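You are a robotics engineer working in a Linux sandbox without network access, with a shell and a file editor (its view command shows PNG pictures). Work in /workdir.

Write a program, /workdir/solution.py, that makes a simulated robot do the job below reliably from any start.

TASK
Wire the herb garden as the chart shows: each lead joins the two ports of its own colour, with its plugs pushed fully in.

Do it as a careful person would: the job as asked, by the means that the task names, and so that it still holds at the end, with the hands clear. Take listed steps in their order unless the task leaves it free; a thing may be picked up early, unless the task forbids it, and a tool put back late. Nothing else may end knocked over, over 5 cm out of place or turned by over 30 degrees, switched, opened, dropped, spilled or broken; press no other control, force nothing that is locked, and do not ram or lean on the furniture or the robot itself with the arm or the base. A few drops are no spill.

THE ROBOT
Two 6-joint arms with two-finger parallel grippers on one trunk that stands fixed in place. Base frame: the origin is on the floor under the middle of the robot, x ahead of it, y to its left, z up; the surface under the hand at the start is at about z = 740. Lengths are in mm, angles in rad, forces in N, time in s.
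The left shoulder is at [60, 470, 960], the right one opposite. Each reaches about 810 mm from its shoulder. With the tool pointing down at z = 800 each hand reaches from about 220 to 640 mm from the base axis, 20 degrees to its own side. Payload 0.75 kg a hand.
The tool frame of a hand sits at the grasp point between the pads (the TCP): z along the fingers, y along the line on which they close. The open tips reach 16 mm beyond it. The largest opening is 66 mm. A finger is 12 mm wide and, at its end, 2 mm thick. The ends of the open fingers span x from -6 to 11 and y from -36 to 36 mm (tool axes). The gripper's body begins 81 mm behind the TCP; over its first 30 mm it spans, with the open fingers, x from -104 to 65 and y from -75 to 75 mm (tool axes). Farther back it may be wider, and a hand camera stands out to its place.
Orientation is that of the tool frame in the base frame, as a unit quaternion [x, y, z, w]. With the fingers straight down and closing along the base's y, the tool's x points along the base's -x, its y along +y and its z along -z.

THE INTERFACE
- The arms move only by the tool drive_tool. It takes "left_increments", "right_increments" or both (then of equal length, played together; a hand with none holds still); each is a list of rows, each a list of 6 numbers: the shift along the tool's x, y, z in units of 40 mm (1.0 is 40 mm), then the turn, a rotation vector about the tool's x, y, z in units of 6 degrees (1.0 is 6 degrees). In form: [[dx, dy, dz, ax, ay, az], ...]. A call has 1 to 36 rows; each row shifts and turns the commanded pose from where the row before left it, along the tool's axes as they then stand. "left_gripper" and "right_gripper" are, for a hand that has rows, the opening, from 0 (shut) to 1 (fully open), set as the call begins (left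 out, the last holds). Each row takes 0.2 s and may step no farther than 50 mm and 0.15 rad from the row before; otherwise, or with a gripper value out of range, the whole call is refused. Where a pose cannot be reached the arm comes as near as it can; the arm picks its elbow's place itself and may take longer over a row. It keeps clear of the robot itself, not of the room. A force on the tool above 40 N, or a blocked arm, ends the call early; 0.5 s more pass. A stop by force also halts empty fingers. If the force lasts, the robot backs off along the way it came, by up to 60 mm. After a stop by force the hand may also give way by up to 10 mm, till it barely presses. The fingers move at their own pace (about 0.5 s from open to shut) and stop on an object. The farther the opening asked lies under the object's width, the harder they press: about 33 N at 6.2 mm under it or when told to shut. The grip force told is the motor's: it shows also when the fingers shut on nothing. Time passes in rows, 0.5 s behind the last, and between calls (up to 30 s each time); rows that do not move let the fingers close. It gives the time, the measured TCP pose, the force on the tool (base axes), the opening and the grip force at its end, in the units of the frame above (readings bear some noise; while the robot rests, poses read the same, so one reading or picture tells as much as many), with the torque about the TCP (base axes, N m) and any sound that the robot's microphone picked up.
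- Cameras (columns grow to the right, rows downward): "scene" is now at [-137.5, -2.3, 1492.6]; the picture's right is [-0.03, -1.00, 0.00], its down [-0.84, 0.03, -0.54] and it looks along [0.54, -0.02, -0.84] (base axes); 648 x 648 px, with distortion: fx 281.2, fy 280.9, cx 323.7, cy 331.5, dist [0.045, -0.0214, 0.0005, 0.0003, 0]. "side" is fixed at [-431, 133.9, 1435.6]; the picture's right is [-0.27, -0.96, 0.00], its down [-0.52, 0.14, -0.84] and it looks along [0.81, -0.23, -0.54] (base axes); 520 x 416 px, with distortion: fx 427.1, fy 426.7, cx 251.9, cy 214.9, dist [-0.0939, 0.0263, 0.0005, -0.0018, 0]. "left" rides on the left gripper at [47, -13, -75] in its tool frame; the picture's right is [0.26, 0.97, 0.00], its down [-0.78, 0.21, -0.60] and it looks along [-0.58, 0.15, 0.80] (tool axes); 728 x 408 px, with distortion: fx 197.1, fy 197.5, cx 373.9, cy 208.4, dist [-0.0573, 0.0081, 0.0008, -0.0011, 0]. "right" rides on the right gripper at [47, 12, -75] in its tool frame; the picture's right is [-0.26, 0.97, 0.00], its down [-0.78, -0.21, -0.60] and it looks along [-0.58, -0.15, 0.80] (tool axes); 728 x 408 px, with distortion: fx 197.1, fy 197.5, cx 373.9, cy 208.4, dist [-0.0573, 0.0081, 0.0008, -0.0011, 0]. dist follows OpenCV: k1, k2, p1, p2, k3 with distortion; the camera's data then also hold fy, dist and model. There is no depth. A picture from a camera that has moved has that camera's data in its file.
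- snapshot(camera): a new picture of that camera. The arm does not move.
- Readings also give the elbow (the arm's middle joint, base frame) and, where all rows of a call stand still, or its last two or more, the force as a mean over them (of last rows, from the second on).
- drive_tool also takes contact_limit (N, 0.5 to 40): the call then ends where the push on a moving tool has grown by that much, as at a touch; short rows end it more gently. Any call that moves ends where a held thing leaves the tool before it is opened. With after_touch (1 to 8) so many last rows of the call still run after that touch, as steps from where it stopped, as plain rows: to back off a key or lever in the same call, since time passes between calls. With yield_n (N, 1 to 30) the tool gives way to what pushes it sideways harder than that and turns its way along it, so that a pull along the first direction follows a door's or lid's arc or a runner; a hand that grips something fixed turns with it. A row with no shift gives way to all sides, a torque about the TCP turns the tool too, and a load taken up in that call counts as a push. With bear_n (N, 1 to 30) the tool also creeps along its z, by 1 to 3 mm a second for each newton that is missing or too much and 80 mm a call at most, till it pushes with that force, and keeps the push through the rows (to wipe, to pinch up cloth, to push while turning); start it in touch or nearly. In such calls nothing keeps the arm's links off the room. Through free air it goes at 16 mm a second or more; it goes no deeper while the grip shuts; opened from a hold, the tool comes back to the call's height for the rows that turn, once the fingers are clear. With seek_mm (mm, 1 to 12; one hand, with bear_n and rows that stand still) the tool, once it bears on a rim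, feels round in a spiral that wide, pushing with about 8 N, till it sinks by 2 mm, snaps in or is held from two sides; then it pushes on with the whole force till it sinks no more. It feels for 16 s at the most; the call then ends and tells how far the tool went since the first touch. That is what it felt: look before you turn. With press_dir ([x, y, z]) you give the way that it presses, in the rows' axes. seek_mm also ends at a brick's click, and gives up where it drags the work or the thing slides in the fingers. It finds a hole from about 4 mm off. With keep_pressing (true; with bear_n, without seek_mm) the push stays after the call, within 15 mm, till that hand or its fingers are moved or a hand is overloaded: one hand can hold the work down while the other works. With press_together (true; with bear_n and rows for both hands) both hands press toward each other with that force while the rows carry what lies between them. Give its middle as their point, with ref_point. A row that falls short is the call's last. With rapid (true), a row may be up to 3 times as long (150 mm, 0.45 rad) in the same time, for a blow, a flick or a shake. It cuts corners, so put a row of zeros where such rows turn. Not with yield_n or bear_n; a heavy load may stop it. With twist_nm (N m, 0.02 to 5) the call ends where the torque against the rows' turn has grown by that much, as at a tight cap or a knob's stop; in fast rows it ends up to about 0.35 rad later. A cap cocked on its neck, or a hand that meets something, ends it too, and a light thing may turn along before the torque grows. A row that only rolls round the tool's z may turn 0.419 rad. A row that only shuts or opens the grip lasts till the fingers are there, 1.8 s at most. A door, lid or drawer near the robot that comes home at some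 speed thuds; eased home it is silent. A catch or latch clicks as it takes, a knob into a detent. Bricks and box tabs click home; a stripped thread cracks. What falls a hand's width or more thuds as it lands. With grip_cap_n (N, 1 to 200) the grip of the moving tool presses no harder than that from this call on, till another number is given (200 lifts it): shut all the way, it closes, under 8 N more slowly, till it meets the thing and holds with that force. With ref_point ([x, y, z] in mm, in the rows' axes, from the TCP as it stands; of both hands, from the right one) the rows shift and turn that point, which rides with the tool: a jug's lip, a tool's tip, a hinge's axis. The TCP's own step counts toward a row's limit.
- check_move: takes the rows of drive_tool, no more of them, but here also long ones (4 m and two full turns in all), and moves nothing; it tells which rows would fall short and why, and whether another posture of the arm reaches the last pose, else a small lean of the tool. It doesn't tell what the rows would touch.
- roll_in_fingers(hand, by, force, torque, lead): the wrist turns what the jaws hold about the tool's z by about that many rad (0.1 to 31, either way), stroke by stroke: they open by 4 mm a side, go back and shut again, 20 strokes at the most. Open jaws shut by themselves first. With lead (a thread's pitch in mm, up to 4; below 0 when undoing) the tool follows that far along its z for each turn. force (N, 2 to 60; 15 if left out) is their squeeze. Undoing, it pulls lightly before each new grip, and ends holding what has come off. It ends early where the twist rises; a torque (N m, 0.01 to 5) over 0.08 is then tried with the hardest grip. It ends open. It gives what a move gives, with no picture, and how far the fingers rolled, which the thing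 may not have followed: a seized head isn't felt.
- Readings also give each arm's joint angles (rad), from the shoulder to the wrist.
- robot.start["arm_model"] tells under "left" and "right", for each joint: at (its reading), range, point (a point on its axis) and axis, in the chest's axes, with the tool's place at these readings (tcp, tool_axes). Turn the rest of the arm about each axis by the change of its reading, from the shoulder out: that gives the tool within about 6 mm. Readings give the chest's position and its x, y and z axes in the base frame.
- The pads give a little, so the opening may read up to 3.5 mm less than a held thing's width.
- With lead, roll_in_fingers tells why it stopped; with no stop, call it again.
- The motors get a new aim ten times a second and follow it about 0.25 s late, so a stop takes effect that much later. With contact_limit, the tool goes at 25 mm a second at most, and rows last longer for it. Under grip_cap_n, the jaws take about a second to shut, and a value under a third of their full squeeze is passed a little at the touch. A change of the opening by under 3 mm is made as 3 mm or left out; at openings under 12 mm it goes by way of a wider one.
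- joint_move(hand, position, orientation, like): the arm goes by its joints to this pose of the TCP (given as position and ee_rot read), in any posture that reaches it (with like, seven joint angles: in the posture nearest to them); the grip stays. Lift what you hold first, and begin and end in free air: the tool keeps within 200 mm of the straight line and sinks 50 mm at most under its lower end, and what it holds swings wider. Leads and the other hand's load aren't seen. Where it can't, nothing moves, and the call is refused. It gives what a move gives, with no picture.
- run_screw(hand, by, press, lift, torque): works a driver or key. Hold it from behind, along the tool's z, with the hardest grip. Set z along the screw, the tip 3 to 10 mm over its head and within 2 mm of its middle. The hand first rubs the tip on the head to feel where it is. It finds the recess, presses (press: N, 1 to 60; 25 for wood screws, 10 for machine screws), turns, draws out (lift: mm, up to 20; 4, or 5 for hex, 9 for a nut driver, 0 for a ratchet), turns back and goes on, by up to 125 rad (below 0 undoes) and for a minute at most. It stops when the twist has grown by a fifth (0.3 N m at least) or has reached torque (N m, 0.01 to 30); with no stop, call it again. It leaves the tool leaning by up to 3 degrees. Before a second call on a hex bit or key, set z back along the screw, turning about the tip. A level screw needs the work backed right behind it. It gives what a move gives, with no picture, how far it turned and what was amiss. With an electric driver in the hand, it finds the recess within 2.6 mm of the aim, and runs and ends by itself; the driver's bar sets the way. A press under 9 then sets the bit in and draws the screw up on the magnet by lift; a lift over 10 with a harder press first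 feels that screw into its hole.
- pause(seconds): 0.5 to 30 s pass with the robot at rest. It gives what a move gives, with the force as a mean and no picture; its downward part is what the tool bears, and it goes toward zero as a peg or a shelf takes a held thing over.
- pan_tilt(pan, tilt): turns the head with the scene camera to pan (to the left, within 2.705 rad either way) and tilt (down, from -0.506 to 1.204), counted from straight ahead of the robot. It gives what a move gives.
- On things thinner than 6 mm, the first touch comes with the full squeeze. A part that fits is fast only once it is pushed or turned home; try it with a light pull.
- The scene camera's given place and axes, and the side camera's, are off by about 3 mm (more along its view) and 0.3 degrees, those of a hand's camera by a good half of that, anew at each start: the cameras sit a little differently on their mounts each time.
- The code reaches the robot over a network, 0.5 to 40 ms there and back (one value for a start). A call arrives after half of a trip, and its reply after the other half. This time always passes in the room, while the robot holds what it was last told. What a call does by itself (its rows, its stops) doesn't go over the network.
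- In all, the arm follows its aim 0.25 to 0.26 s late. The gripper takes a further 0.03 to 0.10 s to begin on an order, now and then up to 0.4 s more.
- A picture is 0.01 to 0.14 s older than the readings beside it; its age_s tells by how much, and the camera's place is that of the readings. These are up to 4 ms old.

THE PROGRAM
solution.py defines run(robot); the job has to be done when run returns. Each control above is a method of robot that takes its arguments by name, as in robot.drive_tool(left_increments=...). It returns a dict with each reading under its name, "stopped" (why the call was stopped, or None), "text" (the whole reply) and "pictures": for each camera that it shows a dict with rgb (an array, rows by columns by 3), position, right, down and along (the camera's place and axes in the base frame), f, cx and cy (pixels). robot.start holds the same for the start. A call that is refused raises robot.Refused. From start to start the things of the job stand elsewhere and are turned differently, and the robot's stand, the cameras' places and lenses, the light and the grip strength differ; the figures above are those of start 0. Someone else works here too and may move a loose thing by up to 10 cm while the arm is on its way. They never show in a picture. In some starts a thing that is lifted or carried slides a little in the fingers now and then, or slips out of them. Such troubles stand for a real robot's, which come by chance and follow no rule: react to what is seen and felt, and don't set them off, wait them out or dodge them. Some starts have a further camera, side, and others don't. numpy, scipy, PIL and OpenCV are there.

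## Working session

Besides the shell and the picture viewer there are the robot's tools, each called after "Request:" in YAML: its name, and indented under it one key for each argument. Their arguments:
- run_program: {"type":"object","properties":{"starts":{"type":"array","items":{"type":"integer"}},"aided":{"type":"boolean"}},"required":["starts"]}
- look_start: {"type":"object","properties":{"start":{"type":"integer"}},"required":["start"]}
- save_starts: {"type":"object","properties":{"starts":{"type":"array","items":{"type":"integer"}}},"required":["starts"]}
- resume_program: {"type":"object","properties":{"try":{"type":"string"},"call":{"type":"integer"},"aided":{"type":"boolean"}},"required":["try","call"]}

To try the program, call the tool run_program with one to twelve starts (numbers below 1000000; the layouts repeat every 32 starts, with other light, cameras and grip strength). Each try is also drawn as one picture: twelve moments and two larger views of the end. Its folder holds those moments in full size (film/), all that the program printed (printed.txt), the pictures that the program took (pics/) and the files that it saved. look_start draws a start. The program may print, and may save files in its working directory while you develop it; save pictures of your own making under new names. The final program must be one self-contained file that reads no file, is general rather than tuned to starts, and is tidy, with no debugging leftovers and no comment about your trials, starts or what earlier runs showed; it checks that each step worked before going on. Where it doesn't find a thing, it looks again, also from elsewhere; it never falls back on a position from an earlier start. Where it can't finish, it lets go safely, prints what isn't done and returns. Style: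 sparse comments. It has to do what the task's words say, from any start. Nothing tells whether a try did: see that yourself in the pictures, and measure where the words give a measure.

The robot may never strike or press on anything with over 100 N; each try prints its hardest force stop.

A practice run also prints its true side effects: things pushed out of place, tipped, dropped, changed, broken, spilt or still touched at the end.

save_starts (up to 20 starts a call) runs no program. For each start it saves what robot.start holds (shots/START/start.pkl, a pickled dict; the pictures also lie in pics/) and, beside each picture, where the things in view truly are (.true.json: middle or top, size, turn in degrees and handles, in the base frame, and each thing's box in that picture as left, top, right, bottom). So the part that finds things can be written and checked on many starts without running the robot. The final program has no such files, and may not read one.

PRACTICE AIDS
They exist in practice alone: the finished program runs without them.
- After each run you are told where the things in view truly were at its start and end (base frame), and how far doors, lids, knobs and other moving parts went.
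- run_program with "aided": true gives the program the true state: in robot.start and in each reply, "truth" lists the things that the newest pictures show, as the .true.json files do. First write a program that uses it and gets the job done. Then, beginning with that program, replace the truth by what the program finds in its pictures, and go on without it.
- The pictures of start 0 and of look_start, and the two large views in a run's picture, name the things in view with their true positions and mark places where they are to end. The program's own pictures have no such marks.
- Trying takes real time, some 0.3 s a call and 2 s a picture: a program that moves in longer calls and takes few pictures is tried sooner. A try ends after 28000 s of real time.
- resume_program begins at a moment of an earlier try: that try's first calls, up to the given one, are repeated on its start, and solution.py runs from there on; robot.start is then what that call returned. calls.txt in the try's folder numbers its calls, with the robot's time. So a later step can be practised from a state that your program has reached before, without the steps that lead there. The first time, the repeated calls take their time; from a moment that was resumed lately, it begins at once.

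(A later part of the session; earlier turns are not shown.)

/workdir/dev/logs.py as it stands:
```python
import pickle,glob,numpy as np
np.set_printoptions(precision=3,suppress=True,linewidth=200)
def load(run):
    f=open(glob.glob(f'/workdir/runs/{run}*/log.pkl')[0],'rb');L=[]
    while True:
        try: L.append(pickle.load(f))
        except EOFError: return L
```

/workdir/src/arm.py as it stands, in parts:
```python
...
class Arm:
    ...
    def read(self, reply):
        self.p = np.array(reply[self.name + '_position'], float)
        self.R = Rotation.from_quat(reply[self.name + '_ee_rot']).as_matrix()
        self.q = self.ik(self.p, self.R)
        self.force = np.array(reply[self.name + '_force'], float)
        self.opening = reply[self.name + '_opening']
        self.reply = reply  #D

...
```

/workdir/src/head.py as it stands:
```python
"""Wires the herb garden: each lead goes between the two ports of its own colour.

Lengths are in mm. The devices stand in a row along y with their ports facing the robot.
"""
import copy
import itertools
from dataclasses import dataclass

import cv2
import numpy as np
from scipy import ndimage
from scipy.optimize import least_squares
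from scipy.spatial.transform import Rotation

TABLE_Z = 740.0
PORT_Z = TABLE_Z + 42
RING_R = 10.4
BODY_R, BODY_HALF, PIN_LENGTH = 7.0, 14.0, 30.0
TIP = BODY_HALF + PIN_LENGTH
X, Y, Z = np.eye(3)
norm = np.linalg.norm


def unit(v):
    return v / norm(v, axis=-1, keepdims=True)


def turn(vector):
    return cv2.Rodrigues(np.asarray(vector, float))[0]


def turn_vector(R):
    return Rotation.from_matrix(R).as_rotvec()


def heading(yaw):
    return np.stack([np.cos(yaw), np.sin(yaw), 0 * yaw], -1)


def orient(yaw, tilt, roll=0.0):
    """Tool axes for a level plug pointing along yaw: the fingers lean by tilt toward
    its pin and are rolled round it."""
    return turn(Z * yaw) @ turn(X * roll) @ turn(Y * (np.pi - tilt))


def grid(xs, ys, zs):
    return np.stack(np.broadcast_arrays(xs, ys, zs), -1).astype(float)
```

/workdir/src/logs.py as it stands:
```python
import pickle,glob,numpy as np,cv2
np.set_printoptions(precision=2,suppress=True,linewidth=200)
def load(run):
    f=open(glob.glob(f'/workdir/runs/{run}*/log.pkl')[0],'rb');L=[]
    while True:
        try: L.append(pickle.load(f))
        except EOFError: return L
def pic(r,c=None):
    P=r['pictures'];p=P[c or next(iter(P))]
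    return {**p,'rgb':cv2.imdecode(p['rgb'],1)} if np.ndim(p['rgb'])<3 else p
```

```bash
cd /workdir/src; sed -i 's/from scipy.optimize import least_squares/from scipy.optimize import least_squares, linear_sum_assignment/' head.py; cat > vis.py <<'E'

# ---------------------------------------------------------------- pictures

# Hue and its spread in degrees, for the rings round the ports.
HUE = {'red': (0, 14), 'orange': (25, 11), 'yellow': (51, 13), 'green': (130, 40), 'blue': (220, 35)}
# Log colour ratios (red/green + i green/blue) of the leads, relative to the wooden top.
TINT = {'red': 0.85 - 0.16j, 'orange': 0.40 + 0.44j, 'yellow': 0.02 + 0.72j,
        'green': -0.66 + 0.25j, 'blue': -0.48 - 0.82j}
WOOD = 0.13 + 0.27j


def tint(rgb):
    logs = np.log(rgb + 10)
    return logs[..., 0] - logs[..., 1] + 1j * (logs[..., 1] - logs[..., 2])


def chroma(rgb):
    r, g, b = np.moveaxis(rgb, -1, 0)
    return r - (g + b) / 2 + 0.866j * (g - b)


def hue_error(c, colour):
    return np.degrees(np.angle(c * np.exp(-1j * np.radians(HUE[colour][0])))) / HUE[colour][1]


def hue_score(rgb, colour):
    c = chroma(rgb) / (rgb.mean(-1) + 40)
    return (abs(c) * np.exp(-0.5 * hue_error(c, colour) ** 2)).astype(np.float32)


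class View:
    """A picture with its camera."""

    def __init__(self, picture, wood=WOOD):
        self.rgb = np.asarray(picture['rgb'], np.float32)
        self.f = np.array([picture['f'], picture.get('fy', picture['f'])], float)
        self.centre = np.array([picture['cx'], picture['cy']], float)
        self.dist = np.array(picture.get('dist', np.zeros(5)), float)
        self.p = np.array(picture['position'], float)
        axes = np.array([picture[k] for k in ('right', 'down', 'along')], float)
        self.R = Rotation.from_matrix(axes.T).as_matrix()
        self.wood = wood

    def in_frame(self, p, R):
        other = copy.copy(self)
        other.p, other.R = R.T @ (self.p - p), R.T @ self.R
        return other

    def project(self, points):
        P = (points - self.p) @ self.R
        depth = np.maximum(P[..., 2], 1e-3)
        x, y = P[..., 0] / depth, P[..., 1] / depth
        k1, k2, p1, p2, k3 = self.dist
        r2 = x * x + y * y
        gain = 1 + r2 * (k1 + r2 * (k2 + r2 * k3))
        uv = np.stack([x * gain + 2 * p1 * x * y + p2 * (r2 + 2 * x * x),
                       y * gain + p1 * (r2 + 2 * y * y) + 2 * p2 * x * y], -1) * self.f + self.centre
        uv[r2 > 7] = -1e4
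        return uv

    def rays(self, uv):
        K = np.array([[self.f[0], 0, self.centre[0]], [0, self.f[1], self.centre[1]], [0, 0, 1]])
        flat = cv2.undistortPointsIter(uv.reshape(-1, 1, 2), K, self.dist, None, None, (3, 40, 1e-7))
        return np.c_[flat.reshape(-1, 2), np.ones(len(uv))] @ self.R.T

    def sample(self, uv, image=None):
        image = self.rgb if image is None else image
        flat = uv.reshape(-1, 2).astype(np.float32)
        sheet = np.resize(flat, (len(flat) // 1024 + 1, 1024, 2))
        out = cv2.remap(image, sheet, None, cv2.INTER_LINEAR).reshape((-1,) + image.shape[2:])
        return out[:len(flat)].reshape(uv.shape[:-1] + image.shape[2:])

    def at(self, points, image=None):
        return self.sample(self.project(points), image)

    def balance(self, face):
        """Measures this camera's colour cast on the table in front of the devices."""
        rgb = self.at(grid(np.linspace(face - 230, face - 20, 40)[:, None],
                           np.linspace(-600, 500, 220), TABLE_Z))
        z = tint(rgb)
        z = z[(rgb.mean(-1) > 70) & (abs(z - WOOD) < 0.25)]
        if len(z) > 100:
            self.wood = np.median(z.real) + 1j * np.median(z.imag)
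        return self.wood

    def mask(self, colour, strict=True):
        """How much each pixel looks like the lead of this colour, from 0 to 1."""
        u = (tint(self.rgb) - self.wood) / TINT[colour]
        spread = 0.33 if colour in ('orange', 'yellow') else 0.5
        low = 0.3 if colour != 'blue' else 0.5 if strict else 0.35
        return (np.clip((u.real - low) / (0.8 - low), 0, 1)
                * np.clip(1.8 - 1.3 * abs(np.angle(u)) / spread, 0, 1)).astype(np.float32)


def find_ports(view):
    """The row of coloured rings in a picture from above, as (colour, place); None if unclear."""
    xs, ys, dz = np.arange(380, 680, 2.0), np.arange(-760, 620, 1.5), np.arange(-18, 18.1, 1.5)
    radius = np.hypot(dz, dz[:, None])
    zones = [abs(radius - RING_R) < 2, (radius > 15.5) & (radius < 19), radius < 4]
    neutral = np.exp(-np.array([2 * (view.wood - WOOD).real + (view.wood - WOOD).imag,
                                (view.wood - WOOD).imag - (view.wood - WOOD).real,
                                -(view.wood - WOOD).real - 2 * (view.wood - WOOD).imag]) / 3)
    colour, strength = [], []
    for x in xs:
        strip = (view.at(grid(x, ys, PORT_Z + dz[:, None])) * neutral).astype(np.float32)
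        ring, outside, middle = [cv2.filter2D(strip, -1, zone / zone.sum())[len(dz) // 2] for zone in zones]
        c = (chroma(ring) - 0.7 * chroma(outside) - 0.3 * chroma(middle)) / (ring.mean(-1) + 60)
        plain = np.exp(-(abs(chroma(outside)) / (outside.mean(-1) + 30) / 0.2) ** 4)
        along = (c * np.conj(chroma(ring))).real > 0
        colour.append(chroma(ring) - chroma(outside))
        strength.append(abs(c) * plain * along)
    colour, strength = np.array(colour), np.array(strength)
    best = 0, None
    for i in range(2, len(xs) - 2):
        band = strength[i - 2:i + 3] * np.array([0.9, 0.97, 1, 0.97, 0.9])[:, None]
        row, peaks = band.max(0), []
        for _ in range(2 * len(HUE)):
            j = row.argmax()
            peaks.append((i - 2 + band[:, j].argmax(), j))
            row[abs(ys - ys[j]) < 32] = 0
        I, J = np.array(peaks).T
        names = list(HUE) * 2
        errors = np.minimum(np.array([hue_error(colour[I, J], n) for n in names]) ** 2, 25)
        _, order = linear_sum_assignment(errors)
        quality = np.sqrt(strength[I, J][order]) * np.exp(-errors[np.arange(len(names)), order] / 8)
        if quality.sum() > best[0]:
            face = np.median(xs[I])
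            best = quality.sum(), quality.min(), [(n, np.array([face, ys[J[k]], PORT_Z])) for n, k in zip(names, order)]
    note('ports', best[0], best[1])  #D
    return best[2] if best[0] > 0 and best[1] > 0.1 else None


def search_ring(view, guess, colour, reach):
    """Rough place of a ring of this colour near the guess, or None."""
    step = 0.75
    g, k = np.arange(-reach - 20, reach + 20.1, step), np.arange(-18, 18.1, step)
    points = guess + grid(0, g, g[:, None])
    score = np.minimum(hue_score(view.at(points), colour), 0.25)
    radius, best = np.hypot(k, k[:, None]), (0.05, None)
    for scale in (0.8, 0.87, 0.93, 1, 1.07, 1.15, 1.24):
        ring = abs(radius - RING_R * scale) < 1.4 * scale
        rest = (abs(radius - 15 * scale) < 1.5) | (radius < 7 * scale)
        match = cv2.filter2D(score, -1, ring / ring.sum() - rest / rest.sum())
        match[np.hypot(g, g[:, None]) > reach] = 0
        i = np.unravel_index(match.argmax(), match.shape)
        if match[i] > best[0]:
            best = match[i], view.p + (points[i] - view.p) / scale
    return best[1]


def fit_ring(view, centre, colour, depth=None):
    """Exact middle of a ring that may be partly hidden, or None."""
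    angle = np.linspace(0, 2 * np.pi, 72, endpoint=False)
    spokes, r = grid(0, np.cos(angle), np.sin(angle)), np.arange(5.6, 15.3, 0.2)
    for _ in range(3):
        rgb = view.at(centre + spokes[:, None] * r[:, None])
        ground = (rgb[:, :4].mean(1) + rgb[:, -4:].mean(1)) / 2
        paint = rgb[:, abs(r - RING_R) < 0.9].mean(1)
        u = (paint - ground)[:, None]
        share = ((rgb - ground[:, None]) * u).sum(-1) / ((u * u).sum(-1) + 1e-6)
        good = (hue_score(paint, colour) > 0.08) & (abs(np.c_[share[:, :4], share[:, -4:]]).max(1) < 0.3)
        share = np.clip(share - 0.25, 0, 0.5)
        width = share.sum(1) * 0.4
        good &= (width > 2.2) & (width < 5)
        if good.sum() < (36 if depth is None else 20):
            return None
        middle = (share * r).sum(1)[good] / share.sum(1)[good]
        rays = view.rays(view.project(centre + spokes[good] * middle[:, None]))

        def misfit(c):
            on_face = view.p + rays * (c[0] - view.p[0]) / rays[:, :1]
            return np.r_[norm(on_face - c, axis=1) - RING_R, 0 if depth is None else (c[0] - depth) / 8]

        centre = least_squares(misfit, centre, loss='soft_l1', f_scale=0.15).x
    note('      ring', centre, good.sum())  #D
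    return centre


def plug_score(view, mask, centres, axes):
    """How well plugs with these body centres and pin directions explain the mask."""
    c, a = centres[..., None, :], axes[..., None, :]
    across = unit(np.cross(a, view.p - c))

    def mean(along, side):
        t, s = (v.reshape(-1, 1) for v in np.meshgrid(along, side))
        return view.at(c + a * t + across * s, mask).mean(-1)

    body = [-11, -4, 4, 11]
    return (mean(body, [-4.5, 0, 4.5]) - 0.7 * mean(body, [-10.5, 10.5]) + 0.3 * mean([-20, -26, -34], [0])
            - 0.4 * mean([-28, -36], [-7, 7]) - 0.5 * mean([24, 32, 40], [-3, 0, 3]))


def find_lying(view, mask, xs, ys, z):
    """Plugs that lie in this area, as (score, body centre, yaw), best first."""
    places = grid(xs[:, None], ys, z)
    blobs = ndimage.gaussian_filter(view.at(places, mask), 5 / (xs[1] - xs[0]))
    found = []
    while len(found) < 7 and blobs.max() > 0.15:
        c, yaw = places[np.unravel_index(blobs.argmax(), blobs.shape)], 0.0
        blobs[norm(places - c, axis=-1) < 18] = 0
        for span, yaws in ((9, np.arange(24) * np.pi / 12), (3, np.linspace(-0.24, 0.24, 7))):
            g = np.linspace(-span, span, 7)
            centres = c + grid(g[:, None], g, 0).reshape(-1, 1, 3)
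            score = plug_score(view, mask, centres, heading(yaw + yaws))
            i, j = np.unravel_index(score.argmax(), score.shape)
            c, yaw = centres[i, 0], yaw + yaws[j]
        found.append((score.max(), c, yaw))
    kept = []
    for plug in sorted(found, key=lambda f: -f[0]):
        if all(norm(plug[1] - other[1]) > 25 for other in kept):
            kept.append(plug)
    return kept


def outline(eye, c, a, n=16):
    """The silhouette of a plug's body seen from eye, as four runs of points."""
    t = (eye - c) @ a
    out = eye - c - t * a
    e = unit(out)
    f = np.cross(a, e)
    graze = np.arccos(min(BODY_R / norm(out), 0.999))
    u = (np.arange(n) + 0.5) / n
    near, far = graze * (2 * u - 1), -graze - u * (2 * np.pi - 2 * graze)
    runs = [(-graze + 0 * u, 2 * u - 1), (far if t > BODY_HALF else near, 1 + 0 * u),
            (graze + 0 * u, 1 - 2 * u), ((far if t < -BODY_HALF else near)[::-1], -1 + 0 * u)]
    return np.array([c + np.outer(along, a) * BODY_HALF
                     + BODY_R * (np.outer(np.cos(angle), e) + np.outer(np.sin(angle), f))
                     for angle, along in runs])


def find_edges(view, mask, uv, normals, reach):
    """Where the mask ends along each normal, and how sharply."""
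    t = np.arange(-reach - 3, reach + 3.01, 0.25)
    lines = uv[:, None] + normals[:, None] * t[:, None]
    total = np.cumsum(view.sample(lines, mask), 1)
    drop = (2 * total[:, 12:-12] - total[:, :-24] - total[:, 24:]) / 12
    rows, j = np.arange(len(uv)), (drop - 0.02 * abs(t[12:-12])).argmax(1)
    rgb = view.sample(lines)[rows[:, None], j[:, None] + 12 + np.arange(-10, 11)]
    rgb = rgb - rgb[:, -1:]
    share = np.clip((rgb * rgb[:, :1]).sum(-1) / ((rgb[:, :1] ** 2).sum(-1) + 1e-6), 0, 1)
    return uv + normals * (t[j + 12] + (share.sum(1) - 10.5) * 0.25)[:, None], drop[rows, j]


def fit_body(view, mask, shape, spread, visible=None):
    """Fits shape(x) -> (centre, axis) to the body's edges; gives these and the share that fits."""
    x = np.zeros(len(spread))
    for reach in (6, 4, 2, 2):
        c, a = shape(x)
        points = outline(view.p, c, a)
        uv = view.project(points)
        normals = unit(np.gradient(uv, axis=1)[..., ::-1] * [1, -1]).reshape(-1, 2)
        uv = uv.reshape(-1, 2)
        normals *= np.sign(((uv - uv.mean(0)) * normals).sum(1))[:, None]
        edges, sharp = find_edges(view, mask, uv, normals, reach)
        good = sharp > 0.4
        if visible:
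            good &= visible(points.reshape(-1, 3) - c, a)
        if good.sum() < 14:
            return None

        def misfit(v):
            model = view.project(outline(view.p, *shape(v))).reshape(-1, 2)
            return np.r_[((model - edges) * normals).sum(1)[good], v / spread]

        fit = least_squares(misfit, x, loss='soft_l1', f_scale=0.3)
        x = fit.x
    return *shape(x), (abs(fit.fun[:good.sum()]) < 0.7).sum() / len(good)


def fit_lying(view, mask, centre, yaw):
    def shape(x):
        return centre + x[:3], unit(heading(yaw + x[3] / 30) + Z * x[4] / 30)

    return fit_body(view, mask, shape, np.array([99, 99, 20, 99, 6]))


def held_axis(pitch):
    return np.stack([-np.cos(pitch), 0 * pitch, np.sin(pitch)], -1)


def fit_held(view, mask, centre, pitch):
    """The plug between the fingers, in tool axes: body centre, pin direction, share that fits."""
    g = np.arange(-12, 12.1, 1.5)
    centres = centre + grid(g[:, None, None], np.arange(-3, 3.1, 1.5)[:, None], g).reshape(-1, 1, 3)
    pitches = pitch + np.radians(np.arange(-24, 25, 6))
    score = plug_score(view, mask, centres, held_axis(pitches))
    score -= 0.008 * norm(centres - centre, axis=-1) + 0.3 * abs(pitches - pitch)
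    i, j = np.unravel_index(score.argmax(), score.shape)

    def shape(x):
        return centres[i, 0] + x[:3], held_axis(pitches[j] + x[3] / 30)

    def visible(points, a):
        along, side = points @ a, points[:, 1] * np.sign(view.p[1])
        return ~((side > 2) & (along > -8)) & ~((along < -13) & (abs(side) < 4.5))

    return fit_body(view, mask, shape, np.full(4, 20.0), visible)
E
cat > env.py <<'E'
import sys
sys.path.insert(0,'/workdir/src')
from logs import *
VERB=[False]
def note(*a):
    if VERB[0]: print(*a)
for _f in ('head.py','vis.py','arm.py','plan.py'):
    try: exec(open('/workdir/src/'+_f).read())
    except FileNotFoundError: pass
E
cat > t1.py <<'E'
from env import *
import json,time
VERB[0]=True
REL=dict(orange=(0,342),blue=(101,384),green=(192,300),red=(426,738),yellow=(468,601))
for s in range(32):
    st=pickle.load(open(f'../shots/{s}/start.pkl','rb'));v=View(st['pictures']['scene']);v.balance(500);t=time.time()
    P=find_ports(v)
    if P is None: print(s,None);continue
    d=np.array([sorted(p[1] for n,p in P if n==c) for c in REL])-np.array(list(REL.values()));m=np.median(d)
    print(s,P[0][1][0],m,(d-m).ravel().round(),'%.1f'%(time.time()-t))
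E
python3 t1.py | paste - - | sed 's/\([0-9]\.[0-9][0-9]\)[0-9]*/\1/g'
```

```text
ports 1.70 0.03	0 None
ports 1.67 0.06	1 None
ports 2.52 0.16	2 514.0 -434.5 [-2.  0. -0.  0.  0. -2.  2.  0.  2.  0.] 2.9
ports 1.92 0.07	3 None
ports 1.72 0.07	4 None
ports 1.98 0.08	5 None
ports 2.16 0.09	6 None
ports 2.58 0.17	7 512.0 -542.5 [ 2.  0.  1.  0.  2.  0.  0. -3.  0. -1.] 2.9
ports 2.10 0.13	8 502.0 -431.5 [   4.    0.    4.    0.    3.    0.    0.   -6. -396. -133.] 2.9
ports 1.67 0.08	9 None
ports 1.62 0.07	10 None
ports 2.37 0.13	11 508.0 -433.75 [70. -1.  2.  1.  1. -1. -1. -2.  1. -2.] 2.9
ports 2.22 0.11	12 566.0 -436.25 [  -1.    0.   -0.    0.   -1.    0.    2.    2. -318. -131.] 2.9
ports 2.26 0.08	13 None
ports 2.89 0.22	14 510.0 -428.5 [ 2. -2.  1.  0.  0. -2.  0. -2.  0. -1.] 2.9
ports 1.86 0.07	15 None
ports 2.74 0.17	16 504.0 -431.5 [ 4.  0.  2.  0.  2.  0.  0. -3.  0. -2.] 3.1
ports 1.77 0.02	17 None
ports 2.27 0.11	18 502.0 -438.25 [   4.    1.    3.   -1.    2.    1.   -1.   -4. -397. -132.] 3.1
ports 1.75 0.10	19 515.0 -431.5 [   2.    0.    1.  -84.    0.  168.    0.   -2. -399.   -1.] 3.1
ports 1.81 0.11	20 556.0 -482.5 [ 153.    0.    2.    0.    2.    0.    0.   -4. -398. -134.] 3.1
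ports 2.44 0.14	21 556.0 -482.5 [ 3.  0.  2.  0.  0. -2.  0. -4. -2. -4.] 3.0
ports 1.78 0.05	22 None
ports 2.99 0.22	23 512.0 -431.5 [0. 0. 1. 0. 0. 0. 2. 0. 2. 0.] 3.0
ports 2.12 0.13	24 508.0 -436.0 [ 2.  0.  1.  0.  2. -2.  0. -3.  0. -1.] 3.0
ports 2.20 0.15	25 510.0 -433.0 [ 3. -2.  2.  0.  2.  0.  0. -4. -2. -2.] 3.0
ports 2.66 0.18	26 556.0 -434.5 [ 4.  0.  2.  0.  2.  0.  0. -4.  0. -4.] 3.0
ports 2.03 0.10	27 468.0 -536.5 [ 66.   0.  -2.   0.  -2.  -2.   0.   2.   2. 407.] 3.0
ports 1.66 0.05	28 None
ports 2.24 0.09	29 None
ports 2.14 0.10	30 558.0 -532.0 [  70.    0.    2.    0.    2.    0.    0.   -4. -332. -133.] 3.0
ports 2.32 0.13	31 502.0 -434.5 [ 6.  0.  6.  0.  4.  0.  0. -6. -2. -4.] 3.1
```

```bash
cd /workdir/src; cat > t2.py <<'E'
from env import *
FACE={0:450,1:558,3:558,4:510,9:558,10:462,11:508,15:558,17:508,22:558,28:458,29:554}
rows=[]
for s,f in FACE.items():
    st=pickle.load(open(f'../shots/{s}/start.pkl','rb'));v=View(st['pictures']['scene'])
    im=v.at(grid(f,np.arange(440,-600,-0.6),np.arange(812,748,-0.9)[:,None]))[...,::-1].astype(np.uint8).copy();cv2.putText(im,str(s),(0,20),0,0.6,(255,0,255),2);rows.append(im)
cv2.imwrite('../dev/v.png',np.vstack(rows))
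E
python3 t2.py
```

```text
(no output)
```

View /workdir/dev/v.png

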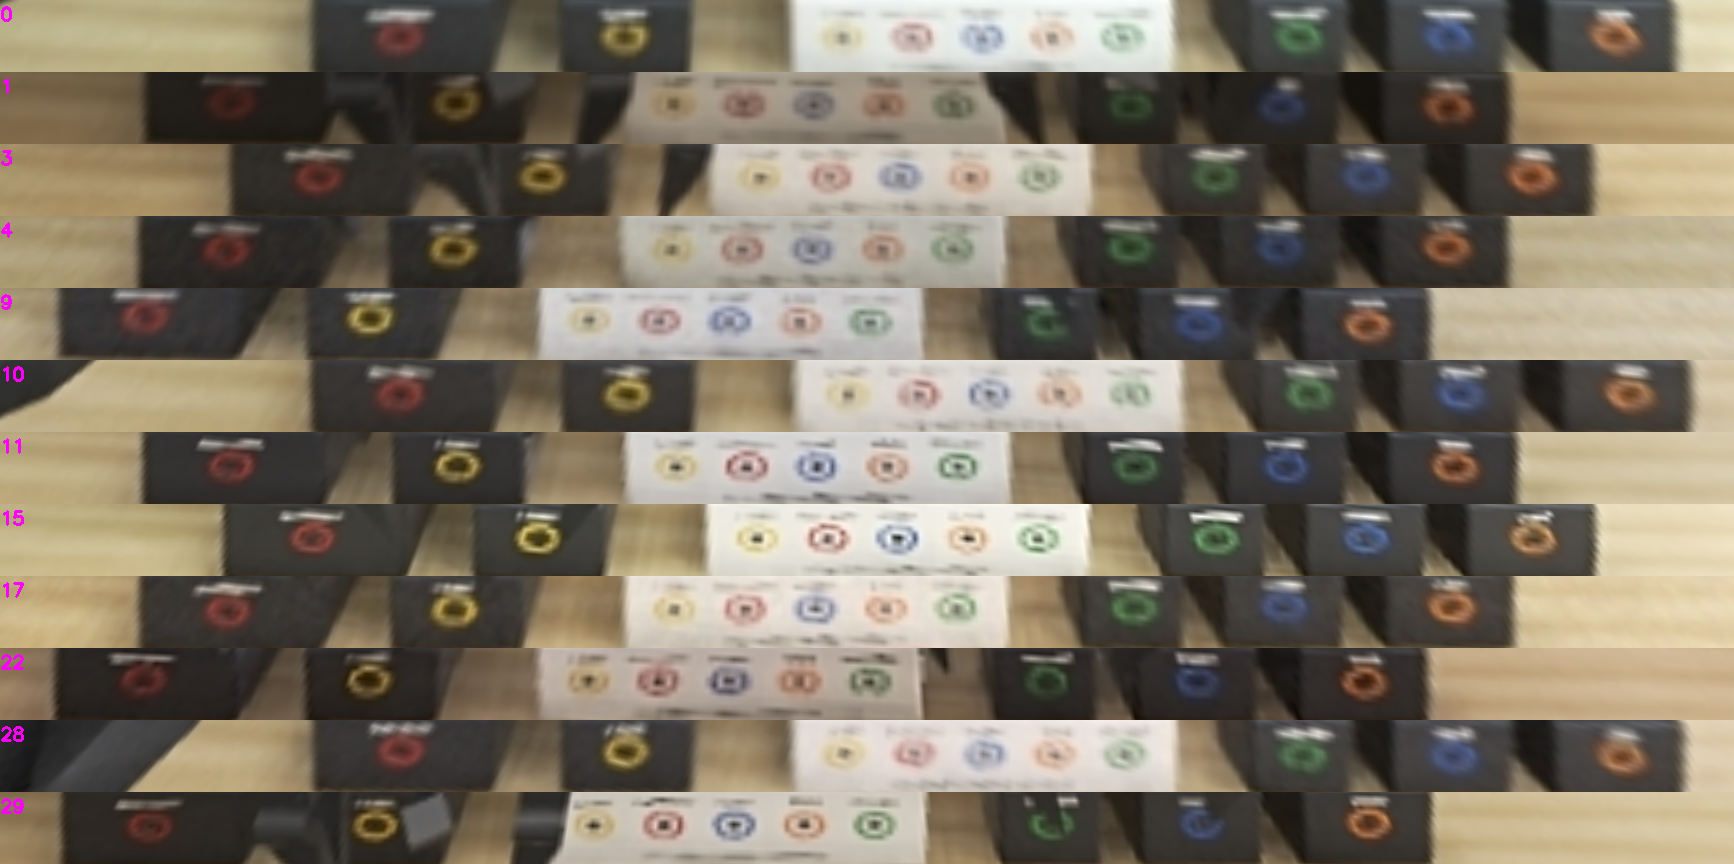

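```bash
cd /workdir/src; python3 - <<'E'
s=open('vis.py').read()
a=s.index('def find_ports');b=s.index('def search_ring')
s=s[:a]+'''def find_ports(view):
    """The row of coloured rings in a picture from above, as (colour, place); None if unclear."""
    xs, ys, dz = np.arange(380, 680, 2.0), np.arange(-760, 620, 2.0), np.arange(-20, 20.1, 2)
    offset = dz + 1j * dz[:, None]
    ring, outside = abs(abs(offset) - RING_R + 1) < 3, abs(abs(offset) - 18) < 2
    kernels = []
    for direction in 1j ** np.arange(4):
        sector = abs(np.angle(offset / direction)) <= np.pi / 4
        kernels.append(ring * sector / (ring * sector).sum() - outside * sector / (outside * sector).sum())
    colours, strength = [], []
    for x in xs:
        strip = view.at(grid(x, ys, PORT_Z + dz[:, None]))
        sides = np.array([chroma(cv2.filter2D(strip, -1, k)[len(dz) // 2]) for k in kernels])
        mean = sides.mean(0)
        ground = cv2.filter2D(strip, -1, outside / outside.sum())[len(dz) // 2]
        plain = np.exp(-(abs(tint(ground) - view.wood + WOOD) / 0.24) ** 4)
        colours.append(mean)
        strength.append(plain * np.maximum((sides * np.exp(-1j * np.angle(mean))).real.min(0), 0))
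    colours, strength = np.array(colours), np.array(strength)
    names, best = list(HUE) * 2, (0, 0, None)
    for i in range(2, len(xs) - 2):
        band = strength[i - 2:i + 3] * np.array([0.9, 0.97, 1, 0.97, 0.9])[:, None]
        row, peaks = band.max(0), []
        for _ in range(len(names) + 2):
            j = row.argmax()
            peaks.append((i - 2 + band[:, j].argmax(), j))
            row[abs(ys - ys[j]) < 32] = 0
        I, J = np.array(peaks).T
        fits = np.array([np.sqrt(strength[I, J]) * np.exp(-hue_error(colours[I, J], n) ** 2 / 8) for n in names])
        chosen = linear_sum_assignment(-fits)
        if fits[chosen].sum() > best[0]:
            face = np.median(xs[I[chosen[1]]])
            best = (fits[chosen].sum(), fits[chosen].min() / np.median(fits[chosen]),
                    [(n, np.array([face, y, PORT_Z])) for n, y in zip(names, ys[J[chosen[1]]])])
    note('ports', best[0], best[1])  #D
    return best[2] if best[1] > 0.4 else None


'''+s[b:]
open('vis.py','w').write(s)
E
python3 t1.py | paste - - | sed 's/\([0-9]\.[0-9][0-9]\)[0-9]*/\1/g'
```

```text
ports 33.04 0.64	0 448.0 -532.0 [ 6.  2.  5. -2.  4.  0.  0. -6. -2. -7.] 2.9
ports 27.04 0.64	1 559.0 -432.0 [ 6.  0.  5.  2.  2.  0.  0. -4. -2. -5.] 2.8
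ports 36.78 0.82	2 514.0 -434.0 [ 0.  0. -1.  0.  0.  0.  0.  0.  0. -1.] 2.8
ports 32.25 0.46	3 559.0 -483.0 [ 3. -1.  4. -1.  3.  1. -1. -5.  1. -4.] 2.8
ports 28.43 0.37	4 None
ports 35.65 0.49	5 514.0 -430.0 [ 0. -2.  1.  0.  0.  0.  0. -4. -2. -3.] 2.8
ports 32.32 0.73	6 504.0 -482.0 [ 4.  0.  5.  0.  4.  0.  0. -4.  2. -3.] 2.8
ports 37.69 0.72	7 510.0 -542.0 [ 2.  0.  1.  0.  2.  0.  0. -4.  0. -3.] 2.9
ports 31.12 0.69	8 502.0 -432.0 [ 6.  0.  3.  0.  4.  0.  0. -4. -2. -3.] 3.0
ports 31.26 0.46	9 558.0 -380.5 [ 2. -2.  2.  0.  2. -2. -2. -2.  0. -0.] 3.0
ports 28.60 0.35	10 None
ports 37.10 0.73	11 507.0 -434.0 [ 2.  2.  1. -2.  2.  0.  0. -4.  0. -1.] 3.1
ports 32.19 0.41	12 565.0 -436.0 [   0.    0.   -1.    0.   -2.    0.    0.    0. -310. -131.] 2.9
ports 35.80 0.69	13 508.0 -428.0 [ 4.  0.  5.  2.  2.  0.  0. -2.  0. -1.] 2.8
ports 38.26 0.77	14 510.0 -430.0 [ 2.  0.  3.  0.  2.  0.  2.  0.  0. -1.] 2.8
ports 35.61 0.46	15 558.0 -482.0 [ 2.  0.  3. -2.  2. -2.  0. -4.  0. -1.] 2.8
ports 38.86 0.63	16 503.0 -430.0 [ 2.  0.  1.  0.  0.  0. -4. -4.  0. -7.] 2.8
ports 33.21 0.42	17 508.0 -434.0 [ 2.  2.  3.  0.  0.  0.  0.  0.  2. -1.] 2.7
ports 33.43 0.71	18 500.0 -438.0 [ 4.  0.  3.  0.  0.  0.  0. -4.  0. -5.] 2.7
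ports 31.20 0.64	19 514.0 -430.0 [ 0.  0.  1.  0.  0. -2.  0. -4. -2. -3.] 2.7
ports 29.95 0.69	20 556.0 -482.0 [ 4. -2.  1.  0.  2.  0.  2. -6.  0. -3.] 2.7
ports 36.68 0.76	21 556.0 -482.0 [ 2.  0.  3. -2.  2.  0.  0. -6.  0. -5.] 2.7
ports 30.14 0.48	22 558.0 -381.0 [ 3. -1.  2. -1.  1. -3.  1. -3.  1. -2.] 2.7
ports 39.79 0.83	23 512.0 -430.0 [ 0.  0.  1.  0.  0. -2.  0. -2.  2. -1.] 2.7
ports 30.89 0.71	24 508.0 -436.0 [ 2.  0.  3.  0.  0. -2. -2. -4.  0.  1.] 2.7
ports 31.31 0.68	25 510.0 -434.0 [ 6.  0.  5.  0.  4.  0.  0. -4.  0. -1.] 2.7
ports 37.72 0.74	26 556.0 -436.0 [ 8.  0.  5.  0.  4.  0.  0. -4.  0. -5.] 2.9
ports 30.25 0.41	27 470.0 -536.0 [-2.  0. -1.  0.  0.  0.  2.  0.  8.  1.] 2.9
ports 32.46 0.46	28 458.0 -534.0 [ 4.  0.  3.  2.  2.  0. -2. -4.  0. -3.] 2.9
ports 34.40 0.59	29 554.0 -384.0 [ 2. -2.  3.  0. -2.  0.  0. -4.  0. -3.] 2.8
ports 32.30 0.60	30 558.0 -532.0 [ 4.  0.  3. -2.  2.  0.  0. -6.  2. -5.] 2.8
ports 32.74 0.68	31 502.0 -435.0 [ 7. -1.  6. -1.  5.  1. -1. -5.  1. -4.] 2.8
```

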